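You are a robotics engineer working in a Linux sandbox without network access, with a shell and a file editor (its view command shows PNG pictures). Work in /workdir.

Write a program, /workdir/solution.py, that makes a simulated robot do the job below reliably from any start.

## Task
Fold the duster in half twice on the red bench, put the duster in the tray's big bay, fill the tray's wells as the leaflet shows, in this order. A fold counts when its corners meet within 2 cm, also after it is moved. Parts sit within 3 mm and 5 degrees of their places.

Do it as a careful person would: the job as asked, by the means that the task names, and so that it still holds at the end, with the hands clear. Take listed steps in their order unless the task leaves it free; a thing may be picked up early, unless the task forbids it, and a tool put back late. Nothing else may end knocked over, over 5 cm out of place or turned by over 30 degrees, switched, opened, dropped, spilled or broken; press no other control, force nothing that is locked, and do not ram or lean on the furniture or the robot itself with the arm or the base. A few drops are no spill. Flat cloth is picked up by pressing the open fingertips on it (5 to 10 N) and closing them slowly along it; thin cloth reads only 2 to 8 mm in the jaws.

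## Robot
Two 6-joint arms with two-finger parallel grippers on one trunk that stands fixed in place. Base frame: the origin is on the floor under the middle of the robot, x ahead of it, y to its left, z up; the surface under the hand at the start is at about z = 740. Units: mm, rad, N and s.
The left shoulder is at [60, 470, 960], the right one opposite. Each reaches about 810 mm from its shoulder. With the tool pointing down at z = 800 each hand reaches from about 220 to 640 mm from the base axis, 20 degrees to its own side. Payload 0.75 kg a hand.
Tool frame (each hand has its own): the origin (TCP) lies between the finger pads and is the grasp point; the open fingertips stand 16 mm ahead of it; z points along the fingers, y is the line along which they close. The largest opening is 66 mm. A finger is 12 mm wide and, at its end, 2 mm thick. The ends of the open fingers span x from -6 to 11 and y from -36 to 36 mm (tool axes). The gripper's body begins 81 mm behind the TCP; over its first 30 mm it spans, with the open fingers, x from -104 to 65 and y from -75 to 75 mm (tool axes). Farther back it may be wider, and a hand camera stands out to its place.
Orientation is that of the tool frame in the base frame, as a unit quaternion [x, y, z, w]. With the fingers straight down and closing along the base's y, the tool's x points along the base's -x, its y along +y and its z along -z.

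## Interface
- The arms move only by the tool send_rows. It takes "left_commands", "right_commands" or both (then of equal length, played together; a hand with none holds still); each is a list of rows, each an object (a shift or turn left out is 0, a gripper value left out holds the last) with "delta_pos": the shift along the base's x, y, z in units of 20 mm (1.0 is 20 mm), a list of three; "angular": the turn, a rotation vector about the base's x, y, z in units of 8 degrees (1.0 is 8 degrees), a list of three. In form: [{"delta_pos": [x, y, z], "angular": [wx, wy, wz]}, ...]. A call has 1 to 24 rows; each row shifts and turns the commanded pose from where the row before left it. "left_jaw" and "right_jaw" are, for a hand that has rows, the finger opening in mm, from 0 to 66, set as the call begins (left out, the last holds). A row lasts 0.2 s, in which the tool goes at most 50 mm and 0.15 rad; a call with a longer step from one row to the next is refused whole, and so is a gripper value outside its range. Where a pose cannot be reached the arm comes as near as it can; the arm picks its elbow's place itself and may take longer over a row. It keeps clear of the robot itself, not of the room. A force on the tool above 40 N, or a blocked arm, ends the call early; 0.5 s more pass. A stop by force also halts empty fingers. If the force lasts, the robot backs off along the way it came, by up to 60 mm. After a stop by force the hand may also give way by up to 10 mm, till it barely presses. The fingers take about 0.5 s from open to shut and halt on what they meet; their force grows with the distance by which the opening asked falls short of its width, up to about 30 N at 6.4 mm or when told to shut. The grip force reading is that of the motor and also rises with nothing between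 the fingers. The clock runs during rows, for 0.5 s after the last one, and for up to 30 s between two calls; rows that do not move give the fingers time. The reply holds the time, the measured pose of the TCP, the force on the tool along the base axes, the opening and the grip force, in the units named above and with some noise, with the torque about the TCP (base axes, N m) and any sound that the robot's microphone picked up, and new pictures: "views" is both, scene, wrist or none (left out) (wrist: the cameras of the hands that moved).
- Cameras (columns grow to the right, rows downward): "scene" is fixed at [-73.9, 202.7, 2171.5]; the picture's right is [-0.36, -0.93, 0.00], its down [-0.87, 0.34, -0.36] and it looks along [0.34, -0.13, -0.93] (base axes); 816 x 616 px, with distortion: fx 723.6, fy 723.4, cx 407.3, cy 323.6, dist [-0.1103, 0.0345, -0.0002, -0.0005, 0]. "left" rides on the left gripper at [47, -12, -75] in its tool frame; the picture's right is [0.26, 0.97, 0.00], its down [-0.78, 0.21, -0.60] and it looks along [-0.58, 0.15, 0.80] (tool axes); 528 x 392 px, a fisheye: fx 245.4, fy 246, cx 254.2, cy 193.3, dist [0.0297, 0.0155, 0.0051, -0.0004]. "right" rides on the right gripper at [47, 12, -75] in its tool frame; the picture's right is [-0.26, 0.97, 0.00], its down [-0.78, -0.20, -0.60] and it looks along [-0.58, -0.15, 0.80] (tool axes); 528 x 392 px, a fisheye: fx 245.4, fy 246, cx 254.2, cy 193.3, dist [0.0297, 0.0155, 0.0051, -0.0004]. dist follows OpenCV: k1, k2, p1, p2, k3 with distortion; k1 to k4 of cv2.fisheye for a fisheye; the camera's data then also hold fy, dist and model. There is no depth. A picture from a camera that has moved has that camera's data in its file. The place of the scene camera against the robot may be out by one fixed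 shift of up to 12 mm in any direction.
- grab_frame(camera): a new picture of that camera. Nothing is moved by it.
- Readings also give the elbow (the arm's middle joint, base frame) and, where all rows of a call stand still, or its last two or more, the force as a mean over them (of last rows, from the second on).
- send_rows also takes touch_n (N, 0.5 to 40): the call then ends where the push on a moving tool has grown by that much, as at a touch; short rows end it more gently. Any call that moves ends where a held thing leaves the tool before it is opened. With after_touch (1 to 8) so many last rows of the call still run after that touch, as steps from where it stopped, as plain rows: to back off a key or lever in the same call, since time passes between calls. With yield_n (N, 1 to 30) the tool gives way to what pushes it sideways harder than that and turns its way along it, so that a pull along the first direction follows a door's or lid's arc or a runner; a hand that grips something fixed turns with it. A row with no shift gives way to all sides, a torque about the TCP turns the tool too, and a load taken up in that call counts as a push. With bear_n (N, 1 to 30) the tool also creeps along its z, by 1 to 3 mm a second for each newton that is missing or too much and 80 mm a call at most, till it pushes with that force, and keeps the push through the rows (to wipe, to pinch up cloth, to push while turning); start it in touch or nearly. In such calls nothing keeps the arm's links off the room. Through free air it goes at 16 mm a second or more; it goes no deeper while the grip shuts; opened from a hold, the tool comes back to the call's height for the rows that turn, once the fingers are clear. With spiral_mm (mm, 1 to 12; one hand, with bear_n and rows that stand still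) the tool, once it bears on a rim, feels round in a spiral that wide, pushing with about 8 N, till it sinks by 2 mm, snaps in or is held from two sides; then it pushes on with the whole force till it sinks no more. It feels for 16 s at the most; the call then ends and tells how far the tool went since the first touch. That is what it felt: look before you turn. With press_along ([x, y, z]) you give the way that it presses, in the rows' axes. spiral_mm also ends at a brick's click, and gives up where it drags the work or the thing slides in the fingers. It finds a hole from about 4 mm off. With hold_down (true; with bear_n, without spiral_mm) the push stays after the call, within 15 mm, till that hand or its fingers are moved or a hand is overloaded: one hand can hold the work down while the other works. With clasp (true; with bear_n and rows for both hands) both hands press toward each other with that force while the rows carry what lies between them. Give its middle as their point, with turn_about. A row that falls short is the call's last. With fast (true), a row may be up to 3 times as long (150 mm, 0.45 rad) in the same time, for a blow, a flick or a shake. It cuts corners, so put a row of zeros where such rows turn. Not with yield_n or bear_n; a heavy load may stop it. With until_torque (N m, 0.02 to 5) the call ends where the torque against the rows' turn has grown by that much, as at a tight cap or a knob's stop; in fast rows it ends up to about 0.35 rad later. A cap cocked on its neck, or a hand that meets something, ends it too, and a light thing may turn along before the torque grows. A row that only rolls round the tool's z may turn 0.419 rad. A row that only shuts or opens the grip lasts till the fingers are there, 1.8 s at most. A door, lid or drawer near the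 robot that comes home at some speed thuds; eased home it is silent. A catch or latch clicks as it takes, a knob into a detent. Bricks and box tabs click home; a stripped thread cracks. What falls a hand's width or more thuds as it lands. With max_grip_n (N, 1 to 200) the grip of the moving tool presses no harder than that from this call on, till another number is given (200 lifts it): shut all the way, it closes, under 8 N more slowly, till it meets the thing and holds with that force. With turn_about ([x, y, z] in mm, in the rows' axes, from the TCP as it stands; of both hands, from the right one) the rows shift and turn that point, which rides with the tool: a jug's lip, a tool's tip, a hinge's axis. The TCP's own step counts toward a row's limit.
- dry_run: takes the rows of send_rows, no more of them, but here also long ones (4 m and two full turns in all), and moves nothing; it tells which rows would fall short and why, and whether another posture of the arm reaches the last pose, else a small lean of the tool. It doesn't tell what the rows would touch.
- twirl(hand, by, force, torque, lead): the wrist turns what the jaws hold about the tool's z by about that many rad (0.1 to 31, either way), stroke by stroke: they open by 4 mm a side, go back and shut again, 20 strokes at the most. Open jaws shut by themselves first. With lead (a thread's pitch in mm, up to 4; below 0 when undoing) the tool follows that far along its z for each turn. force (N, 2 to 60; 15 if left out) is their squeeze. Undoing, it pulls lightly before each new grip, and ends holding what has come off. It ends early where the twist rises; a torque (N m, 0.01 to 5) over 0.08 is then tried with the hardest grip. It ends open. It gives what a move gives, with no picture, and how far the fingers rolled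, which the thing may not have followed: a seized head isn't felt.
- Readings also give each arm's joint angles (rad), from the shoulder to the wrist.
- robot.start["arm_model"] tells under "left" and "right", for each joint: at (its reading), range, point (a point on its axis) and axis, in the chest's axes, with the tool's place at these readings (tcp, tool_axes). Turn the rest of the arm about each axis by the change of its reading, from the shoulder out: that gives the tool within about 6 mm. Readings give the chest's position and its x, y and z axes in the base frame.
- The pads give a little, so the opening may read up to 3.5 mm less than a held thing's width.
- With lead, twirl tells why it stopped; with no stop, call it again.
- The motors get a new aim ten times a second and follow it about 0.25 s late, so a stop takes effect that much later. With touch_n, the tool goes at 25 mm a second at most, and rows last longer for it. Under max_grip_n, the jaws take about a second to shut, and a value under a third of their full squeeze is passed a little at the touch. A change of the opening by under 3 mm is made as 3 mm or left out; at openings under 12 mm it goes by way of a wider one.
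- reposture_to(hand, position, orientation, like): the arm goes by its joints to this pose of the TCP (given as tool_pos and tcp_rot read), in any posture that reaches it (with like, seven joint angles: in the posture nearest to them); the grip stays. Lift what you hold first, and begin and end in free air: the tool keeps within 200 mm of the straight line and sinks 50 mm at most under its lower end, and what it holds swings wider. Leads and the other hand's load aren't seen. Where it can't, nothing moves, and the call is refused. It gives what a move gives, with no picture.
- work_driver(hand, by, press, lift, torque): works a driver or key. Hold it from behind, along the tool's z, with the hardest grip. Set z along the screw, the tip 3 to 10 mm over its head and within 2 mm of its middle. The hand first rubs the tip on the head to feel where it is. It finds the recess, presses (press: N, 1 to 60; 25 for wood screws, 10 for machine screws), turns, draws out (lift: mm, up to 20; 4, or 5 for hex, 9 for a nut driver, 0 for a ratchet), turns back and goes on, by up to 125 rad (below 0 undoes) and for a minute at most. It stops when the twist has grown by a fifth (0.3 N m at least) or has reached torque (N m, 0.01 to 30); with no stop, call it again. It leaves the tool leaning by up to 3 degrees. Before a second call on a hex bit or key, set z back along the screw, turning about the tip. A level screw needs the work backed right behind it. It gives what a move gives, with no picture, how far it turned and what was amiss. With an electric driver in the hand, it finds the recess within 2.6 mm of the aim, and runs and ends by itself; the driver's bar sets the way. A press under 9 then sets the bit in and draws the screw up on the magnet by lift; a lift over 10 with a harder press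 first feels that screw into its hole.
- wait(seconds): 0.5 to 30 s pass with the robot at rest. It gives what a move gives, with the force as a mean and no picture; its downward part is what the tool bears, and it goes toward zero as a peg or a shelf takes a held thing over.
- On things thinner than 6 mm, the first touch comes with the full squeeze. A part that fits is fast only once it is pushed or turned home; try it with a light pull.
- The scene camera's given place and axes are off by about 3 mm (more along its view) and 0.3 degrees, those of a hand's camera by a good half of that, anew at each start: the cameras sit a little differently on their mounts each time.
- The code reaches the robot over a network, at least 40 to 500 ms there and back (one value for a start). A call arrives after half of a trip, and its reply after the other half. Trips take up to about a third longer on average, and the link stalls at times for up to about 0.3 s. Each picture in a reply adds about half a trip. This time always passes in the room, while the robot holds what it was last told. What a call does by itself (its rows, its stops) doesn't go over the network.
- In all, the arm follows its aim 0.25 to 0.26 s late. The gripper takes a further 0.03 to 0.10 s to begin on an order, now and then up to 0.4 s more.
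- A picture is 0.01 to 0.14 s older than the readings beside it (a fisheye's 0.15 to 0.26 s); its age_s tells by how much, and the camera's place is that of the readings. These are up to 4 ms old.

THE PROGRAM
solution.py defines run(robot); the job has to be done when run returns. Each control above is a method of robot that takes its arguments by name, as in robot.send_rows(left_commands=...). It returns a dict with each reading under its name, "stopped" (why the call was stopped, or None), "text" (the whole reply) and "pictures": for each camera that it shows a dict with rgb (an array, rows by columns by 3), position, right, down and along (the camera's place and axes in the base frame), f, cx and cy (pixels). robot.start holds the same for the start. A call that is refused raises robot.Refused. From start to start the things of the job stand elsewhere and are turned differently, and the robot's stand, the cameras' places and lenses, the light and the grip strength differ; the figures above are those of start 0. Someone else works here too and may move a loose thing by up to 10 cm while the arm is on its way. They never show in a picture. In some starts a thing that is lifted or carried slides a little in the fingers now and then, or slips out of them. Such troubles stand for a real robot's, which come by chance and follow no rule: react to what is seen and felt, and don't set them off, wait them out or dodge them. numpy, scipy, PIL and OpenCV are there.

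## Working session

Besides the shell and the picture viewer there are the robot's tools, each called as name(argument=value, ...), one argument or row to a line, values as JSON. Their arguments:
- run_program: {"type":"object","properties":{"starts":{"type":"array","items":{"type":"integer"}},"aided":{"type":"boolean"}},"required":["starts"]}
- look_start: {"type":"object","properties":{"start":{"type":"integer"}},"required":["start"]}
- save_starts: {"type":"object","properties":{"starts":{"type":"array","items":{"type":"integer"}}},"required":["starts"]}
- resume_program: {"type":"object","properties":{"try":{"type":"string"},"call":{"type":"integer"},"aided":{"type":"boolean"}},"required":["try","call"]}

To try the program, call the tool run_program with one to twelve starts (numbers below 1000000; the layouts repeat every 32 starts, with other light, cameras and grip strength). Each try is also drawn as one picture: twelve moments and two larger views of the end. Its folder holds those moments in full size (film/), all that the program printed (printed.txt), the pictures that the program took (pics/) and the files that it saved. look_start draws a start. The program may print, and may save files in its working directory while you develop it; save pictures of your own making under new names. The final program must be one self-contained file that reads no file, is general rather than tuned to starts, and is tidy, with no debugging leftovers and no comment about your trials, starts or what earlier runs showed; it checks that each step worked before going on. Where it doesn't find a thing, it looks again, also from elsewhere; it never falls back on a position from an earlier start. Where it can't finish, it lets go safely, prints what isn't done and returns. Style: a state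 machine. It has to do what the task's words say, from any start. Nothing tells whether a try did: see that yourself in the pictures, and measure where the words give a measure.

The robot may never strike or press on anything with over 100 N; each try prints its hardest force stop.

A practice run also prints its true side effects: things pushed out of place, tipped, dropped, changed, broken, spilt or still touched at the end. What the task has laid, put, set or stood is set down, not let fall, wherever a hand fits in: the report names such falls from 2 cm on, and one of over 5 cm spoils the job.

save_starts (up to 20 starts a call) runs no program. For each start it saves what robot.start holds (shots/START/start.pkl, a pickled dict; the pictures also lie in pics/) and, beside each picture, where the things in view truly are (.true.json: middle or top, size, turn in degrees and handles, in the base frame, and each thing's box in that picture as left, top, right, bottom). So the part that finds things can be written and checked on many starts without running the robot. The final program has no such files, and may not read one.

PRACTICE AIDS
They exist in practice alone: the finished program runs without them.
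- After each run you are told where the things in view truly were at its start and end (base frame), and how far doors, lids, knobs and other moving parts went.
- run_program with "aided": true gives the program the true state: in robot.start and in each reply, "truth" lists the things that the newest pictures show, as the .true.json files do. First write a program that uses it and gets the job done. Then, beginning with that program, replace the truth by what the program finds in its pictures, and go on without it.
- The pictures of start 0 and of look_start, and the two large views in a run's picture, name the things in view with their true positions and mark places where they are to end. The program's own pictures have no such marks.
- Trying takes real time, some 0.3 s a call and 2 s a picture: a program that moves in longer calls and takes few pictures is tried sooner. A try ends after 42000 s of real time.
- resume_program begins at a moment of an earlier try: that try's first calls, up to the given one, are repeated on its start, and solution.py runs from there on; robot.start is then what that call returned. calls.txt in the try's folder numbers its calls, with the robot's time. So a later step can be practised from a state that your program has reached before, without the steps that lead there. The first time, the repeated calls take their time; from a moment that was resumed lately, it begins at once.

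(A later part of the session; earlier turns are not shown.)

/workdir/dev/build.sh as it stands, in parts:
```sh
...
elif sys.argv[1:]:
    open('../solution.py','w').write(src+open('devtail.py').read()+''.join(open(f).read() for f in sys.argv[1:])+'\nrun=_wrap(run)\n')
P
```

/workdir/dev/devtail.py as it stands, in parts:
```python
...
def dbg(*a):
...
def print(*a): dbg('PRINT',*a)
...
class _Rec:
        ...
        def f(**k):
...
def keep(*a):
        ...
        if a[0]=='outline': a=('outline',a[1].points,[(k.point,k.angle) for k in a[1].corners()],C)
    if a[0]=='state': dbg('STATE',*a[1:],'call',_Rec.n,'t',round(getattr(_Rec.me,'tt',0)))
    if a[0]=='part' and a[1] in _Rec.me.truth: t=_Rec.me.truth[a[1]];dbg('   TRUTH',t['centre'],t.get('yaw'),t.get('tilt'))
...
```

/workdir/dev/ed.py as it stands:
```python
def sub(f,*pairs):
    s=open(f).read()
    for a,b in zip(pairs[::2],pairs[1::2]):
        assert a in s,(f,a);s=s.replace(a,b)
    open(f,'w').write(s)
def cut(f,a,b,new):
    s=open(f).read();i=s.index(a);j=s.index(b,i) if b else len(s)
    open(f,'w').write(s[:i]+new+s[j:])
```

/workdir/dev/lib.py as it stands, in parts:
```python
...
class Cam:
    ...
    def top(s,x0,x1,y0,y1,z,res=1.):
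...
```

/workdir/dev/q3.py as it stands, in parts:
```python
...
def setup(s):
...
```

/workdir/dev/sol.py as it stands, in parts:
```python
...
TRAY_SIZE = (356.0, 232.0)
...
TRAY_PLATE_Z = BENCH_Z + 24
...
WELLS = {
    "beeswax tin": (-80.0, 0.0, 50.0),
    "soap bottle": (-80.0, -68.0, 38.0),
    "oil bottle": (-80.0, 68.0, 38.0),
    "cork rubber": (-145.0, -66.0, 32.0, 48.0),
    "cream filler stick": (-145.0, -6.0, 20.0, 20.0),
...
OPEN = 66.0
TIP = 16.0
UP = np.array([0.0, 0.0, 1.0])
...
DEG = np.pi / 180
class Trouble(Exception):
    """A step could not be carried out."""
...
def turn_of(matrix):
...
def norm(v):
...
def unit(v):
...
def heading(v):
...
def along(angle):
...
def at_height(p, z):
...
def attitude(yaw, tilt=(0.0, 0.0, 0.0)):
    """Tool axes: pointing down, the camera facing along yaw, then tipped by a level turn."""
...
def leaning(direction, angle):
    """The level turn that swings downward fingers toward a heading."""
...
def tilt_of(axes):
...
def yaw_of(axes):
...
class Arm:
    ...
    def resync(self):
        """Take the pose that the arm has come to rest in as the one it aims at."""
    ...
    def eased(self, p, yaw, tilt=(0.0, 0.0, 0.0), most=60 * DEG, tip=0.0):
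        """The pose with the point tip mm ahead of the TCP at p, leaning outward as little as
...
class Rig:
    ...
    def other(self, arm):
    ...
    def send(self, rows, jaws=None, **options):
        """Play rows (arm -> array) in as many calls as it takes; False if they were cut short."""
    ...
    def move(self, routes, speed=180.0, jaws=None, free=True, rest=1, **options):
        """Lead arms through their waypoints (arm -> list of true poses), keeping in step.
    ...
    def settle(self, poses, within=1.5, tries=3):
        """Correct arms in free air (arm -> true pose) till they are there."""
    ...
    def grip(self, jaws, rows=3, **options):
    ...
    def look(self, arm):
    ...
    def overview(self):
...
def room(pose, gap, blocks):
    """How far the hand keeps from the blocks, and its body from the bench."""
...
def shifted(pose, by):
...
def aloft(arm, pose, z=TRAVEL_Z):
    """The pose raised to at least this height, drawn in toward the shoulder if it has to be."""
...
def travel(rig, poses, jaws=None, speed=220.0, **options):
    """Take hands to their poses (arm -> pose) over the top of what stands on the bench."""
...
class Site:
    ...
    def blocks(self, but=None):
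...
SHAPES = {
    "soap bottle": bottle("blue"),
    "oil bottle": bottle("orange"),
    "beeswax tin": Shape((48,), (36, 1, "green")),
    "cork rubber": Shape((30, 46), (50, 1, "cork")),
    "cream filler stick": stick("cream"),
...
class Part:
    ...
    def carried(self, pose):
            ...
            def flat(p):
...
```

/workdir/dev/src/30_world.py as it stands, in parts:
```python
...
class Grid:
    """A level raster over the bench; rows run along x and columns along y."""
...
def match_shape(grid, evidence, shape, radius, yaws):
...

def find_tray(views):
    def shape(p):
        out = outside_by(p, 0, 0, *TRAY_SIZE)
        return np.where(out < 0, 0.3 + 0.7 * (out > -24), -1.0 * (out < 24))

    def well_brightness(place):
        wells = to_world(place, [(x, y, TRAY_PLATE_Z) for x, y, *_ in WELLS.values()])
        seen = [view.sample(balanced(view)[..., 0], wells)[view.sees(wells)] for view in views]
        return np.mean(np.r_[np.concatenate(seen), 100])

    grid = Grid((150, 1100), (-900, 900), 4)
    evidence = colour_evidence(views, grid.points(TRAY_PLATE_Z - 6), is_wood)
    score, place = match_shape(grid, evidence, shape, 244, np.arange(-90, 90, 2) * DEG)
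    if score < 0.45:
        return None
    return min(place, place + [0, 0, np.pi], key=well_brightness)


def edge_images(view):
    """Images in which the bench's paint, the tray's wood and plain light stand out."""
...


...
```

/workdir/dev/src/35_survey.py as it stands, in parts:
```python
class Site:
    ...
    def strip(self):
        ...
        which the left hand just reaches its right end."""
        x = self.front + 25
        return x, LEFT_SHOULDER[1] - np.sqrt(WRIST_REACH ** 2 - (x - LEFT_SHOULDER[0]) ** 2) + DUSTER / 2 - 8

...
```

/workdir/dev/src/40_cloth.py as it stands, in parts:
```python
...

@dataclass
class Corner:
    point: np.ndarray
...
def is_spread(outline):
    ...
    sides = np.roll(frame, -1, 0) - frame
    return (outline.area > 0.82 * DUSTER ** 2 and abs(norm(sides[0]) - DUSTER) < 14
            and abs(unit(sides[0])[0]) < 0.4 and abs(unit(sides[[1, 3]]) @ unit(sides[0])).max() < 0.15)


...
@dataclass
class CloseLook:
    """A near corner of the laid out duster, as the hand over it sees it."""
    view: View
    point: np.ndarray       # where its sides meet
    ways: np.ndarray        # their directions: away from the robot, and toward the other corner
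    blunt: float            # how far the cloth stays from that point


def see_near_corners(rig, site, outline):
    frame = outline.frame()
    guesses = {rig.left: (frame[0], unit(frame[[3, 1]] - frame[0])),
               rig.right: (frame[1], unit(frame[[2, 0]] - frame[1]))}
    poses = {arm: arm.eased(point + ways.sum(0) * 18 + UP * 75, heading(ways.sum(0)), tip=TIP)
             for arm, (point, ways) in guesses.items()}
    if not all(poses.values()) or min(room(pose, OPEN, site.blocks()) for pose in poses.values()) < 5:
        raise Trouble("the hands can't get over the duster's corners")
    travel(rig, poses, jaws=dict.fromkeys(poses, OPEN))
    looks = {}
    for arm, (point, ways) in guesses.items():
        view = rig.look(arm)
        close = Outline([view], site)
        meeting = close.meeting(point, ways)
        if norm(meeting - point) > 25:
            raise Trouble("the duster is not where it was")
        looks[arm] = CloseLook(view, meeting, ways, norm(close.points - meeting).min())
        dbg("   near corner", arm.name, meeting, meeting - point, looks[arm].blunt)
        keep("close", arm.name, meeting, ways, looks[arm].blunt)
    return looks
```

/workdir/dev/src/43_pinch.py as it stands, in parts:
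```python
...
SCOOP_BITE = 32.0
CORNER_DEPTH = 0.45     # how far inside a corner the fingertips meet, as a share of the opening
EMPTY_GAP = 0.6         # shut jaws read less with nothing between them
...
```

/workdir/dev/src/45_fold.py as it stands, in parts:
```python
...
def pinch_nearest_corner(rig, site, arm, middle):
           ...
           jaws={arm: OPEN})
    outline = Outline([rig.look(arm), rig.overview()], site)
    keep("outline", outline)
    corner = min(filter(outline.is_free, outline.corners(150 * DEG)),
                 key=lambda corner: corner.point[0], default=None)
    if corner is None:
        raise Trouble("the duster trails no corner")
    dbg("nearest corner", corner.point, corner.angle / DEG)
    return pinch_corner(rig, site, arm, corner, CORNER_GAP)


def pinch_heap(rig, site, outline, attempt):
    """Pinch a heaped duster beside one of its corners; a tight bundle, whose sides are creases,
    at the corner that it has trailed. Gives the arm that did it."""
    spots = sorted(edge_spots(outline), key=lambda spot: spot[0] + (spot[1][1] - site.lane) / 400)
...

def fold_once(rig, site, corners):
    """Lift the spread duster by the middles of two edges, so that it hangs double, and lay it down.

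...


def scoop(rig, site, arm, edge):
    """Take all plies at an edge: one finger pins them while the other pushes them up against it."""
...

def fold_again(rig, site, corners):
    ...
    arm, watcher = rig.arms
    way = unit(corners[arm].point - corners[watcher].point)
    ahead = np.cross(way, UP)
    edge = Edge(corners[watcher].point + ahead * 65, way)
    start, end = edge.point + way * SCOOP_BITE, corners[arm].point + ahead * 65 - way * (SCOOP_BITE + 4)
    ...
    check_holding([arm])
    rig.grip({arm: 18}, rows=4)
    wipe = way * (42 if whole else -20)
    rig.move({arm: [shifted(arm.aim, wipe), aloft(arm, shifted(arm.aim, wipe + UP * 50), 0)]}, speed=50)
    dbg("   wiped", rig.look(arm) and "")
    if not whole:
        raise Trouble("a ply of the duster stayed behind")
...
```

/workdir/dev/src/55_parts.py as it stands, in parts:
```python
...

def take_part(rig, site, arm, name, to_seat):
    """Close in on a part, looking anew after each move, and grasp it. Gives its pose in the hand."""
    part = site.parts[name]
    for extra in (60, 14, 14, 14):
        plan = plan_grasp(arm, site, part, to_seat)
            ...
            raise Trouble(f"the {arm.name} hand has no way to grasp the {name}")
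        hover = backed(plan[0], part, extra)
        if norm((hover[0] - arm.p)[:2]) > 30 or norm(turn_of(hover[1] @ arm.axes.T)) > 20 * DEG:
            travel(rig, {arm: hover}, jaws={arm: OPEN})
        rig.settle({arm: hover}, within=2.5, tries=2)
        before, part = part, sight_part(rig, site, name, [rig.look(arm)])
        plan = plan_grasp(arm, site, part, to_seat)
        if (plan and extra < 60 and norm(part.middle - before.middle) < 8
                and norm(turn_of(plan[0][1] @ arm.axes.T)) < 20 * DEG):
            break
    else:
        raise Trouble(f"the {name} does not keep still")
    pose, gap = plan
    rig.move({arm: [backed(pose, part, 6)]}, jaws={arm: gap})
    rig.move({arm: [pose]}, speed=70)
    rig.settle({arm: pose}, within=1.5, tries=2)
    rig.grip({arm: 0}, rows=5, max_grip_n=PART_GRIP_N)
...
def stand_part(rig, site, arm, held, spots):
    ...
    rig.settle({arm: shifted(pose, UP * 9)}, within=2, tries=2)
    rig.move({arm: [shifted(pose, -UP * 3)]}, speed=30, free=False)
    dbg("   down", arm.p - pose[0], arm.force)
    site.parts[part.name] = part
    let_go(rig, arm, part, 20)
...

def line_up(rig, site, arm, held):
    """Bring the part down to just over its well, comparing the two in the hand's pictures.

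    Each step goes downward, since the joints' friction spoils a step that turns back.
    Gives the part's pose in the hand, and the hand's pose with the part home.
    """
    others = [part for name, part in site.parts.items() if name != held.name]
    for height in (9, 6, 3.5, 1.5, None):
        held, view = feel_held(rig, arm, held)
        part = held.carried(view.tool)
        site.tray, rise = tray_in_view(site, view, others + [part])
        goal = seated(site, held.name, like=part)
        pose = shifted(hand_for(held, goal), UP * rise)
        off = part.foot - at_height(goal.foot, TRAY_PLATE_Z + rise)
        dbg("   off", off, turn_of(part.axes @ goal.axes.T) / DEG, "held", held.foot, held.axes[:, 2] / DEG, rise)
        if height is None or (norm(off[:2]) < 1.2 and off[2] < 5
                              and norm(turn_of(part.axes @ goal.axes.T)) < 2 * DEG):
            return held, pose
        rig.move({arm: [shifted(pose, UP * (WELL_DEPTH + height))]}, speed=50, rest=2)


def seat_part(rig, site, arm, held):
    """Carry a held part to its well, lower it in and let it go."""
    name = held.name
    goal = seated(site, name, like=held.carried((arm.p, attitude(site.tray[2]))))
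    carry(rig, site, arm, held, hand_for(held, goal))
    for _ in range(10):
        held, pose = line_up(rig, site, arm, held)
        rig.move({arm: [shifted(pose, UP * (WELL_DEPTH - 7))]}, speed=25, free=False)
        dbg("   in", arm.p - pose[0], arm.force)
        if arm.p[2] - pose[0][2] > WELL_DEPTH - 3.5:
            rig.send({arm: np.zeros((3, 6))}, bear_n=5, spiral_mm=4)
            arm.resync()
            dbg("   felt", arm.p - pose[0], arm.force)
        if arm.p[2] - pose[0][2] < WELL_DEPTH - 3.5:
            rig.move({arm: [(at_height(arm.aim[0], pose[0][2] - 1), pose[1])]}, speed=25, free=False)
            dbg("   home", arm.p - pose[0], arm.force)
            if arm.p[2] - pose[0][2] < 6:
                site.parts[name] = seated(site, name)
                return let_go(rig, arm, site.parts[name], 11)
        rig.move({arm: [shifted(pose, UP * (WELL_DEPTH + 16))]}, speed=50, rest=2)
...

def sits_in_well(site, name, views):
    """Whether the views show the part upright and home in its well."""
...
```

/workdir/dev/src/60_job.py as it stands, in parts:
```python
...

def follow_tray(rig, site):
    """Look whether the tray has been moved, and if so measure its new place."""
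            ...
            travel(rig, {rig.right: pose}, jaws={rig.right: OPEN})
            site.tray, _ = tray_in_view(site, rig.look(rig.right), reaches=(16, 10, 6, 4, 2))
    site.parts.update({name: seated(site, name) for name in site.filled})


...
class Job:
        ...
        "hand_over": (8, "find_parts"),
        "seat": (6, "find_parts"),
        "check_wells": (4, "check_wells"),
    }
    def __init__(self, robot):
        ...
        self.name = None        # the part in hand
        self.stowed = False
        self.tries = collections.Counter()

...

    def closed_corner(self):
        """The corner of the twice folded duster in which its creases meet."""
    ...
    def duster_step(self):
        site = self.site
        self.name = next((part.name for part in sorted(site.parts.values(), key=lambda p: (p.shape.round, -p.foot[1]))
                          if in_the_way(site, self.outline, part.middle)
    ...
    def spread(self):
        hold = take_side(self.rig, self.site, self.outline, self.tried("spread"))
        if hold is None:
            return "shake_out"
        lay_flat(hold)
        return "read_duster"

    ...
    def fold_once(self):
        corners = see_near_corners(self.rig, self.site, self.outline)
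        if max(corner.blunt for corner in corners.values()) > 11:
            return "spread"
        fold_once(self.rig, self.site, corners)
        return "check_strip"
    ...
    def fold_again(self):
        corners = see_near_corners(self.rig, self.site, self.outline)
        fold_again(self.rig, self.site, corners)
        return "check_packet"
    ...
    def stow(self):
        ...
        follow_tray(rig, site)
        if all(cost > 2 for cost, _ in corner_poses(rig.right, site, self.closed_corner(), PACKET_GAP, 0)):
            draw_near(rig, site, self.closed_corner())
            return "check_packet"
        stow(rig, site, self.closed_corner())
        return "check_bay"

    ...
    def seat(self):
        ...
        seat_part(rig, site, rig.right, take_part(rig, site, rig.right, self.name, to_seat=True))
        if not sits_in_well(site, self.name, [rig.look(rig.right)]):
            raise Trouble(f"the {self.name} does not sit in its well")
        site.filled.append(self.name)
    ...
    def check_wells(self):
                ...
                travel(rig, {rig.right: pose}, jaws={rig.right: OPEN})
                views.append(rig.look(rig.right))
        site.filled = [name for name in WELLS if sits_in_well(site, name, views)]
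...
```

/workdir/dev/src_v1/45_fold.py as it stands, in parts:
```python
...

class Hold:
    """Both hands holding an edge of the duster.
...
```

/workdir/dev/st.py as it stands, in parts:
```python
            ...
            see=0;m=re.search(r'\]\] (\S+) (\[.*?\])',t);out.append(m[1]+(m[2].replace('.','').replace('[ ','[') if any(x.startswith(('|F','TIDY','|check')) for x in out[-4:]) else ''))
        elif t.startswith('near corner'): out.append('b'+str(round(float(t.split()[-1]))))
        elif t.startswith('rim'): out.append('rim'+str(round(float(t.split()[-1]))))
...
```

```bash
cd /workdir/dev; python3 - <<'P'
from ed import *
# tray
cut('src/30_world.py','def find_tray(views):','def edge_images','''def find_tray(views):
    """The place of the tray, which lies with its wells toward the robot, or None."""
    def shape(p):
        out = outside_by(p, 0, 0, *TRAY_SIZE)
        return np.where(out < 0, 0.3 + 0.7 * (out > -24), -1.0 * (out < 24))

    grid = Grid((150, 1100), (-900, 900), 4)
    points = grid.points(TRAY_PLATE_Z - 6)
    evidence = 0.7 * colour_evidence(views, points, is_wood) - 0.3 * colour_evidence(views, points, is_bench)
    score, place = match_shape(grid, evidence, shape, 244, np.arange(-90, 90, 2) * DEG)
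    dbg("tray score", score)
    return place if score > 0.35 else None


''')
# close looks
cut('src/40_cloth.py','@dataclass\nclass CloseLook',None,'''class CloseLook:
    """A corner of the laid out duster, as the hand over it sees it: the point where its sides,
    which leave it about these ways, meet, and how far the cloth stays from that point."""

    def __init__(self, view, site, guess, ways):
        outline = Outline([view], site)
        self.view, self.ways = view, ways
        self.point = outline.meeting(outline.meeting(guess, ways), ways)
        self.blunt = norm(outline.points - self.point).min() if norm(self.point - guess) < 40 else np.inf
        dbg("   near corner", self.point, self.point - guess, self.blunt)
        keep("close", self.point, ways, self.blunt)


def see_near_corners(rig, site, outline):
    frame = outline.frame()
    guesses = {rig.left: (frame[0], unit(frame[[3, 1]] - frame[0])),
               rig.right: (frame[1], unit(frame[[2, 0]] - frame[1]))}
    poses = {arm: arm.eased(point + ways.sum(0) * 18 + UP * 75, heading(ways.sum(0)), tip=TIP)
             for arm, (point, ways) in guesses.items()}
    if not all(poses.values()) or min(room(pose, OPEN, site.blocks()) for pose in poses.values()) < 5:
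        raise Trouble("the hands can't get over the duster's corners")
    travel(rig, poses, jaws=dict.fromkeys(poses, OPEN))
    return {arm: CloseLook(rig.look(arm), site, *guess) for arm, guess in guesses.items()}


def are_sharp(corners):
    return max(corner.blunt for corner in corners.values()) < 11


def edge_axes(corners):
    """The middle of the edge between two corners (left, right), and the directions along it to the
    left and across it."""
    left, right = (corner.point for corner in corners.values())
    return (left + right) / 2, unit(left - right), np.cross(unit(left - right), UP)
''')
sub('src/40_cloth.py','''    return (outline.area > 0.82 * DUSTER ** 2 and abs(norm(sides[0]) - DUSTER) < 14
            and abs(unit(sides[0])[0]) < 0.4 and abs(unit(sides[[1, 3]]) @ unit(sides[0])).max() < 0.15)''',
'''    return (outline.area > 0.7 * DUSTER ** 2 and abs(norm(sides[0]) - DUSTER + 4) < 14
            and abs(unit(sides[0])[0]) < 0.4 and abs(unit(sides[[1, 3]]) @ unit(sides[0])).max() < 0.25)''')
cut('src/45_fold.py','def fold_once','def scoop','''def take_hem(rig, site, corners):
    """Pinch the spread duster's near edge beside its two corners."""
    _, way, ahead = edge_axes(corners)
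    edges = {arm: Edge(corner.point - way * arm.side * HEM_MARGIN, ahead) for arm, corner in corners.items()}
    _, poses = best_pair({arm: edge.poses(arm, site, HEM_BITE - EDGE_GAP / 2, facing(-way * arm.side, 10))
                          for arm, edge in edges.items()})
    pinch(rig, find_edges(rig, site, edges, poses), EDGE_GAP)
    check_holding(rig.arms)
    return Hold(rig, site, DUSTER - 2 * HEM_MARGIN - 3)


def fold_once(rig, site, corners):
    """Hang the duster by its near edge, draw its lower half onto the bench, lay the held edge on
    the trailing one and wipe it flat."""
    hold, length, (x, y) = take_hem(rig, site, corners), DUSTER - HEM_BITE, site.strip
    hold.lift(length, site.front + 60, site.lane)
    hold.draw_on(length, y, (site.front + 90, 150), (x + length - 40, 100))
    hold.go(*(hold.at(x + ahead, y, height) for ahead, height in ((165, 112), (105, 98), (65, 55))),
            speed=80, rest=2)
    ends = {arm: CloseLook(rig.look(arm), site, np.array([x, y + arm.side * DUSTER / 2, CLOTH_Z]),
                           np.array([along(0), along(-arm.side * np.pi / 2)])) for arm in rig.arms}
    keep("truth", "over")
    middle, way, ahead = edge_axes(ends)
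    if not are_sharp(ends) or abs(2 * norm(ends[rig.left].point - middle) - DUSTER) > 12:
        lay_flat(hold)
        raise Trouble("the duster's trailing edge did not lie flat")
    for short, height in ((4, 20), (0, 8)):
        hold.go(hold.at(*(middle + ahead * (HEM_BITE + short))[:2], height, heading(ahead)), speed=60, rest=2)
    dbg("   down", [rig.look(arm) and "" for arm in rig.arms])
    keep("truth", "down")
    wipe_off(rig, rig.arms, -ahead * 42)


''')
sub('src/45_fold.py','''    way = unit(corners[arm].point - corners[watcher].point)
    ahead = np.cross(way, UP)
''','''    _, way, ahead = edge_axes(corners)
''','''    rig.grip({arm: 18}, rows=4)
    wipe = way * (42 if whole else -20)
    rig.move({arm: [shifted(arm.aim, wipe), aloft(arm, shifted(arm.aim, wipe + UP * 50), 0)]}, speed=50)
    dbg("   wiped", rig.look(arm) and "")
''','''    keep("truth", "down")
    wipe_off(rig, [arm], way * (42 if whole else -20))
''','''    outline = Outline([rig.look(arm), rig.overview()], site)
    keep("outline", outline)
    corner = min(filter(outline.is_free, outline.corners(150 * DEG)),
                 key=lambda corner: corner.point[0], default=None)
''','''    outline = Outline([rig.look(arm), rig.overview()], site)
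    short = max(site.front + 45, 300) - outline.points[:, 0].min()
    if short > 0:
        holder = rig.other(arm)
        pose = holder.eased(tip_of(holder) + np.array([0.6, 0, 0.9]) * (short + 15), yaw_of(holder.axes),
                            most=80 * DEG, tip=TIP)
        rig.move({holder: [pose or holder.aim]}, speed=80, rest=2)
        dbg("drawn further", short, pose is not None)
        outline = Outline([rig.look(arm), rig.overview()], site)
    keep("outline", outline)
    corner = min(filter(outline.is_free, outline.corners(150 * DEG)),
                 key=lambda corner: corner.point[0], default=None)
''')
sub('src/43_pinch.py','''CORNER_DEPTH =''','''HEM_MARGIN = 36.0       # how far from its corners an edge is held, and how much of it is gathered
HEM_BITE = 33.0
CORNER_DEPTH =''','''class Hold:''','''def wipe_off(rig, arms, stroke):
    """Let go of an edge with a stroke that flattens what the jaws had gathered."""
    rig.grip(dict.fromkeys(arms, 18), rows=4)
    rig.move({arm: [shifted(arm.aim, stroke), aloft(arm, shifted(arm.aim, stroke + UP * 50), 0)] for arm in arms},
             speed=50)
    dbg("   wiped", [rig.look(arm) and "" for arm in arms])


class Hold:''')
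# parts
sub('src/55_parts.py','''    for extra in (60, 14, 14, 14):''','''    for extra, askew in ((60, 0), (14, 20), (14, 20), (14, 360)):''',
'''        hover = backed(plan[0], part, extra)
        if norm((hover[0] - arm.p)[:2]) > 30 or norm(turn_of(hover[1] @ arm.axes.T)) > 20 * DEG:
            travel(rig, {arm: hover}, jaws={arm: OPEN})
        rig.settle({arm: hover}, within=2.5, tries=2)
''','''        approach(rig, arm, backed(plan[0], part, extra))
''','''        if (plan and extra < 60 and norm(part.middle - before.middle) < 8
                and norm(turn_of(plan[0][1] @ arm.axes.T)) < 20 * DEG):
''','''        if plan and norm(part.middle - before.middle) < 8 and norm(turn_of(plan[0][1] @ arm.axes.T)) < askew * DEG:
''','''    pose, gap = plan
''','''    pose, gap = plan
    if askew > 20:
        approach(rig, arm, backed(pose, part, 14))
''','''def take_part(''','''def approach(rig, arm, pose):
    if norm((pose[0] - arm.p)[:2]) > 30 or norm(turn_of(pose[1] @ arm.axes.T)) > 20 * DEG:
        travel(rig, {arm: pose}, jaws={arm: OPEN})
    rig.settle({arm: pose}, within=2.5, tries=2)


def take_part(''','''    rig.move({arm: [shifted(pose, -UP * 3)]}, speed=30, free=False)
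    dbg("   down", arm.p - pose[0], arm.force)
''','''    for depth in (2, 5, 8, 11):
        rig.move({arm: [shifted(pose, -UP * depth)]}, speed=30, free=False, rest=2)
        dbg("   down", arm.p - pose[0], arm.force)
        if arm.p[2] < pose[0][2] + 0.5 or arm.force[2] > 7:
            break
''')
cut('src/55_parts.py','def line_up','def sits_in_well','''def line_up(rig, site, arm, held):
    """Bring the part down to just over its well, comparing the two in the hand's pictures.

    Each step goes on downward from the last aim, since the joints' friction spoils a step that
    turns back. Gives the part's pose in the hand, and how far it is from the well's mouth.
    """
    others = [part for name, part in site.parts.items() if name != held.name]
    for height in (11, 8, 5.5, 3.5, 2, None):
        held, view = feel_held(rig, arm, held)
        part = held.carried(view.tool)
        site.tray, rise = tray_in_view(site, view, others + [part])
        goal = seated(site, held.name, like=part)
        off, askew = part.foot - at_height(goal.foot, TRAY_PLATE_Z + rise), norm(turn_of(part.axes @ goal.axes.T))
        dbg("   off", off, turn_of(part.axes @ goal.axes.T) / DEG, "held", held.foot, held.axes[:, 2] / DEG, rise)
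        keep("off", held.name, off)
        if height is None or norm(off[:2]) < 0.7 and off[2] < 6 and askew < 2.5 * DEG:
            return held, off
        if askew > (1.2 if height > 10 else 2.5) * DEG:
            pose = shifted(hand_for(held, goal), UP * (rise + WELL_DEPTH + height))
        else:
            pose = shifted(arm.aim, UP * min(height, off[2] - 0.5) - off)
        rig.move({arm: [pose]}, speed=50, rest=2, free=False)


def seat_part(rig, site, arm, held):
    """Carry a held part to its well, lower it in and let it go."""
    def lower(shift):
        rig.move({arm: [shifted(arm.aim, shift)]}, speed=25, free=False)
        dbg("   in", arm.p - mouth, arm.force)
        return mouth[2] - arm.p[2]

    name = held.name
    goal = seated(site, name, like=held.carried((arm.p, attitude(site.tray[2]))))
    carry(rig, site, arm, held, hand_for(held, goal))
    for attempt in range(12):
        held, off = line_up(rig, site, arm, held)
        mouth = arm.p - off
        if lower(-off * [0.5, 0.5, 1] - UP * 6) < 3 and attempt % 3 == 2:
            rig.send({arm: np.zeros((3, 6))}, bear_n=3, spiral_mm=3)
            arm.resync()
            dbg("   felt", arm.p - mouth, arm.force)
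        if mouth[2] - arm.p[2] > 3 and lower(UP * (mouth[2] - arm.p[2] - WELL_DEPTH - 1)) > WELL_DEPTH - 6:
            site.parts[name] = seated(site, name)
            return let_go(rig, arm, site.parts[name], 11)
        dbg("   blocked", rig.look(arm) and "")
        keep("off", name, np.zeros(3))
        rig.move({arm: [(at_height(arm.p, mouth[2] + 18), arm.aim[1])]}, speed=50, rest=2)
    raise Trouble(f"the {name} does not go into its well")


''')
sub('src/60_job.py','''key=lambda p: (p.shape.round, -p.foot[1]))''','''key=self.urgency)''',
'''    def closed_corner(self):''','''    def urgency(self, part):
        """The order in which parts are cleared away: those that have given trouble come last."""
        return self.tries["clear_lane", part.name], part.shape.round, -part.foot[1]

    def closed_corner(self):''',
'''        if max(corner.blunt for corner in corners.values()) > 11:
            return "spread"
''','''        if not are_sharp(corners):
            return "spread"
''','''        fold_again(self.rig''','''        if not are_sharp(corners):
            return "spread"
        fold_again(self.rig''',
'''        hold = take_side(self.rig, self.site, self.outline, self.tried("spread"))
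        if hold is None:
            return "shake_out"
        lay_flat(hold)
''','''        self.misses += 1
        hold = self.misses < 3 and take_side(self.rig, self.site, self.outline, self.tried("spread"))
        self.misses = 0
        if not hold:
            return "shake_out"
        lay_flat(hold)
''','''        self.stowed = False
''','''        self.misses = 0         # how often in a row a side of the duster could not be taken
        self.stowed = False
''','''        if all(cost > 2 for cost, _ in corner_poses(rig.right, site, self.closed_corner(), PACKET_GAP, 0)):
            draw_near(rig, site, self.closed_corner())
            return "check_packet"
        stow(rig, site, self.closed_corner())
''','''        corner = self.closed_corner()
        dbg("stow cost", [cost for cost, _ in corner_poses(rig.right, site, corner, PACKET_GAP, 0)][:1])
        if norm((corner.point - rig.right.shoulder)[:2]) > 640 and corner.point[1] > 0:
            draw_near(rig, site, corner)
            return "check_packet"
        stow(rig, site, corner)
''','''        if not sits_in_well(site, self.name, [rig.look(rig.right)]):
''','''        if not sits_in_well(site, self.name, [look_at_wells(rig, site)]):
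''','''                views.append(rig.look(rig.right))''','''                views.append(look_at_wells(rig, site))''',
'''            site.tray, _ = tray_in_view(site, rig.look(rig.right), reaches=(16, 10, 6, 4, 2))
    site.parts.update({name: seated(site, name) for name in site.filled})
''','''            look_at_wells(rig, site)
''','''def follow_tray(''','''def look_at_wells(rig, site):
    """A view from the right hand, by which the tray's place is measured anew."""
    view = rig.look(rig.right)
    site.tray, _ = tray_in_view(site, view, site.parts.values(), reaches=(16, 10, 6, 4, 2))
    site.parts.update({name: seated(site, name) for name in site.filled})
    return view


def follow_tray(''','''"seat": (6, "find_parts")''','''"seat": (6, "check_wells")''','''"check_wells": (4, "check_wells")''','''"check_wells": (8, "check_wells")''')
sub('devtail.py',"    if a[0]=='state':","""    if a[0]=='off' and a[1] in _Rec.me.truth:
        T=_Rec.me.truth;t=T['wooden kit tray'];dbg('   TOFF',np.array(T[a[1]]['centre'])-t['centre']-[*WELLS[a[1]][:2],8+SHAPES[a[1]].height/2],t['yaw'])
    if a[0]=='state':""")
sub('st.py',"t.startswith('near corner'): out.append('b'+str(round(float(t.split()[-1]))))","t.startswith('near corner'): out.append('b'+str(round(min(99,float(t.split()[-1])))))")
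P
cat > exp25.py <<'P'

class Job2(Job):
    def peek(s):
        g=s.rig;F=s.outline.frame();L=g.left
        for yaw,h,t,d in ((-45,60,0,25),(-90,12,30,-45)):
            p=L.eased(F[0]+along(yaw*DEG)*d+UP*h+[25*(t>0),0,0],yaw*DEG,leaning(yaw*DEG,t*DEG),tip=TIP,most=0)
            if p and room(p,OPEN,s.site.blocks())>5: travel(g,{L:p});g.look(L);keep('peek',F)
        travel(g,{L:L.rest})
    def stow(s):
        s.peek()
        if s.rig.robot.tt<LIMIT and s.tried('fold_again')<3: return s.duster_step()
        return Job.stow(s)
    def read_duster(s): return 'done' if s.rig.robot.tt>LIMIT+400 else Job.read_duster(s)
    def next_part(s): return 'done' if s.rig.robot.tt>LIMIT+900 else Job.next_part(s)
LIMIT=300
def run(robot): Job2(robot).work()
P
./build.sh exp25.py; python3 - <<'P'
import sys;sys.path.insert(0,'/workdir/dev')
from q3 import *
import time
for s in (0,4,9):
    g,site,d,T=setup(s);x,y=site.strip;t=time.time()
    way=along(np.pi/2);ahead=along(0)
    edges={a:Edge(np.array([site.front+45,site.lane+a.side*121,742]),ahead) for a in g.arms}
    c,P=best_pair({a:e.poses(a,site,16,facing(-way*a.side,10)) for a,e in edges.items()})
    for a in g.arms: a.p,a.axes=a.aim=P[a]
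    h=Hold(g,site,239);f=lambda P:[(round(yaw_of(p[1])/DEG),round(norm(tilt_of(p[1]))/DEG)) for p in P.values()]
    print(s,f(P),end=' ')
    for q in ((site.front+60,45,311),(site.front-24,y,311),(site.front-24,y,215),(site.front+90,y,150),(x+241,y,100),(x+165,y,112),(x+65,y,55),(x+33,y,8)):
        try: print(f(h.at(*q)),end=' ')
        except Trouble: print('FAIL',q,end=' ')
    print([round(room(shifted(p,-ahead*42),18,site.blocks())) for p in h.last.values()])
P
```

```text
0 [(-96, 7), (84, 14)] [(-95, 11), (85, 16)] [(-95, 10), (85, 16)] [(-95, 10), (85, 16)] [(-95, 9), (85, 17)] [(-96, 9), (85, 17)] [(-96, 9), (85, 17)] [(-95, 9), (85, 17)] [(-95, 8), (85, 18)] [-12, -19]
4 [(-96, 7), (84, 14)] [(-95, 11), (85, 16)] [(-95, 10), (85, 16)] [(-95, 10), (85, 16)] [(-95, 9), (85, 17)] [(-96, 3), (84, 28)] [(-95, 2), (85, 28)] [(-96, 6), (86, 21)] [(-96, 8), (85, 18)] [36, 22]
9 [(-96, 7), (84, 14)] [(-95, 11), (85, 16)] [(-95, 10), (85, 16)] [(-95, 9), (85, 17)] [(-95, 9), (85, 17)] [(-96, 1), (84, 45)] [(-96, 1), (84, 32)] [(-96, 1), (85, 31)] [(-96, 4), (85, 24)] [83, 52]
```

```bash
cd /workdir/dev; python3 - <<'P'
from ed import *
sub('src/35_survey.py','x = self.front + 25','x = max(self.front + 25, 285)')
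P
./build.sh exp25.py; cat > q4.py <<'P'
from q3 import *
sol.VERBOSE=True
for s in (0,7,9,17,22,23):
    g,site,d,T=setup(s);print(find_tray([g.scene_view(d['pictures']['scene'])]),site.tray)
P
python3 q4.py | paste -sd' '; cat > lint.py <<'P'
# undefined and unused names
import ast,sys,builtins,symtable,re
src=open(sys.argv[1] if sys.argv[1:] else '../solution.py').read();top=symtable.symtable(src,'s','exec')
G={s.get_name() for s in top.get_symbols() if s.is_assigned() or s.is_imported() or s.is_namespace()};used=set()
def walk(t):
    for s in t.get_symbols():
        n=s.get_name()
        if s.is_referenced() and (s.is_global() or t is top):
            used.add(n)
            if n not in G and not hasattr(builtins,n): print('UNDEFINED',t.get_name(),n)
        elif t.get_type()=='function' and s.is_local() and not s.is_referenced() and n[0]!='_' and n not in('self','.0') and not any(n in [x.get_name() for x in c.get_symbols()] for c in t.get_children()): print('unused local',t.get_name(),n)
    for c in t.get_children(): walk(c)
walk(top);print('unused',sorted(G-used))
print('unused attrs',[n for n in set(re.findall(r'    def (\w+)',src)+re.findall(r'self\.(\w+)',src)) if len(re.findall(r'\b'+n+r'\b',src))<2])
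P
python3 lint.py
```

```text
tray score 0.3158722519874573 None [ 468. -305.    0.] tray score 0.23204904794692993 None [ 468. -405.    0.] tray score 0.8185964226722717 [ 562.   -356.     -0.03] [ 568. -355.    0.] tray score 0.5641048550605774 [ 486. -452.    0.] [ 468. -455.    0.] tray score 0.5509073734283447 [ 482. -248.    0.] [ 468. -255.    0.] tray score 0.4111883044242859 [ 530.   -296.     -0.03] [ 518. -305.    0.]
unused local move rest
unused local move count
unused local settle within
unused local grip rows
unused local lambda pose
unused local pair_poses before
unused local poses axes
unused local rectangle_edges x
unused local rectangle_edges y
unused local rectangle_edges z
unused local rectangle_edges count
unused local rectangle_edges trim
unused local rectangle_edges outward
unused local rectangle_edges corners
unused local genexpr k
unused local blocks but
unused local survey x
unused local survey y
unused local survey yaw
unused local corner_near inward
unused local corner_near within
unused local press aim
unused local lambda yaw
unused local lambda pitch
unused local hover site
unused local pinch rise
unused local lambda pitch
unused local plan_edges site
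unused local plan_edges inset
unused local plan_edges weight
unused local wipe_off stroke
unused local at x
unused local at y
unused local at half
unused local go steps
unused local put_down_duster x
unused local put_down_duster spread
unused local take_hem way
unused local take_hem ahead
unused local fold_once way
unused local fold_again start
unused local stow yaw
unused local stow end
unused local __init__ colour
unused local __init__ part
unused local search lying
unused local trace residuals
unused local sight_part rig
unused local carry aside
unused local look_round site
unused local look_round turned
unused local look_round x
unused local look_round y
unused local look_round yaw
unused local undone filled
unused ['_b64', '_time', '_zl', 'lattice', 'restore']
unused attrs ['__getattr__']
```

```bash
cd /workdir/dev; sed -i "/unused local/d" lint.py; python3 lint.py
```

```text
unused ['_b64', '_time', '_zl', 'lattice', 'restore']
unused attrs ['__getattr__']
```

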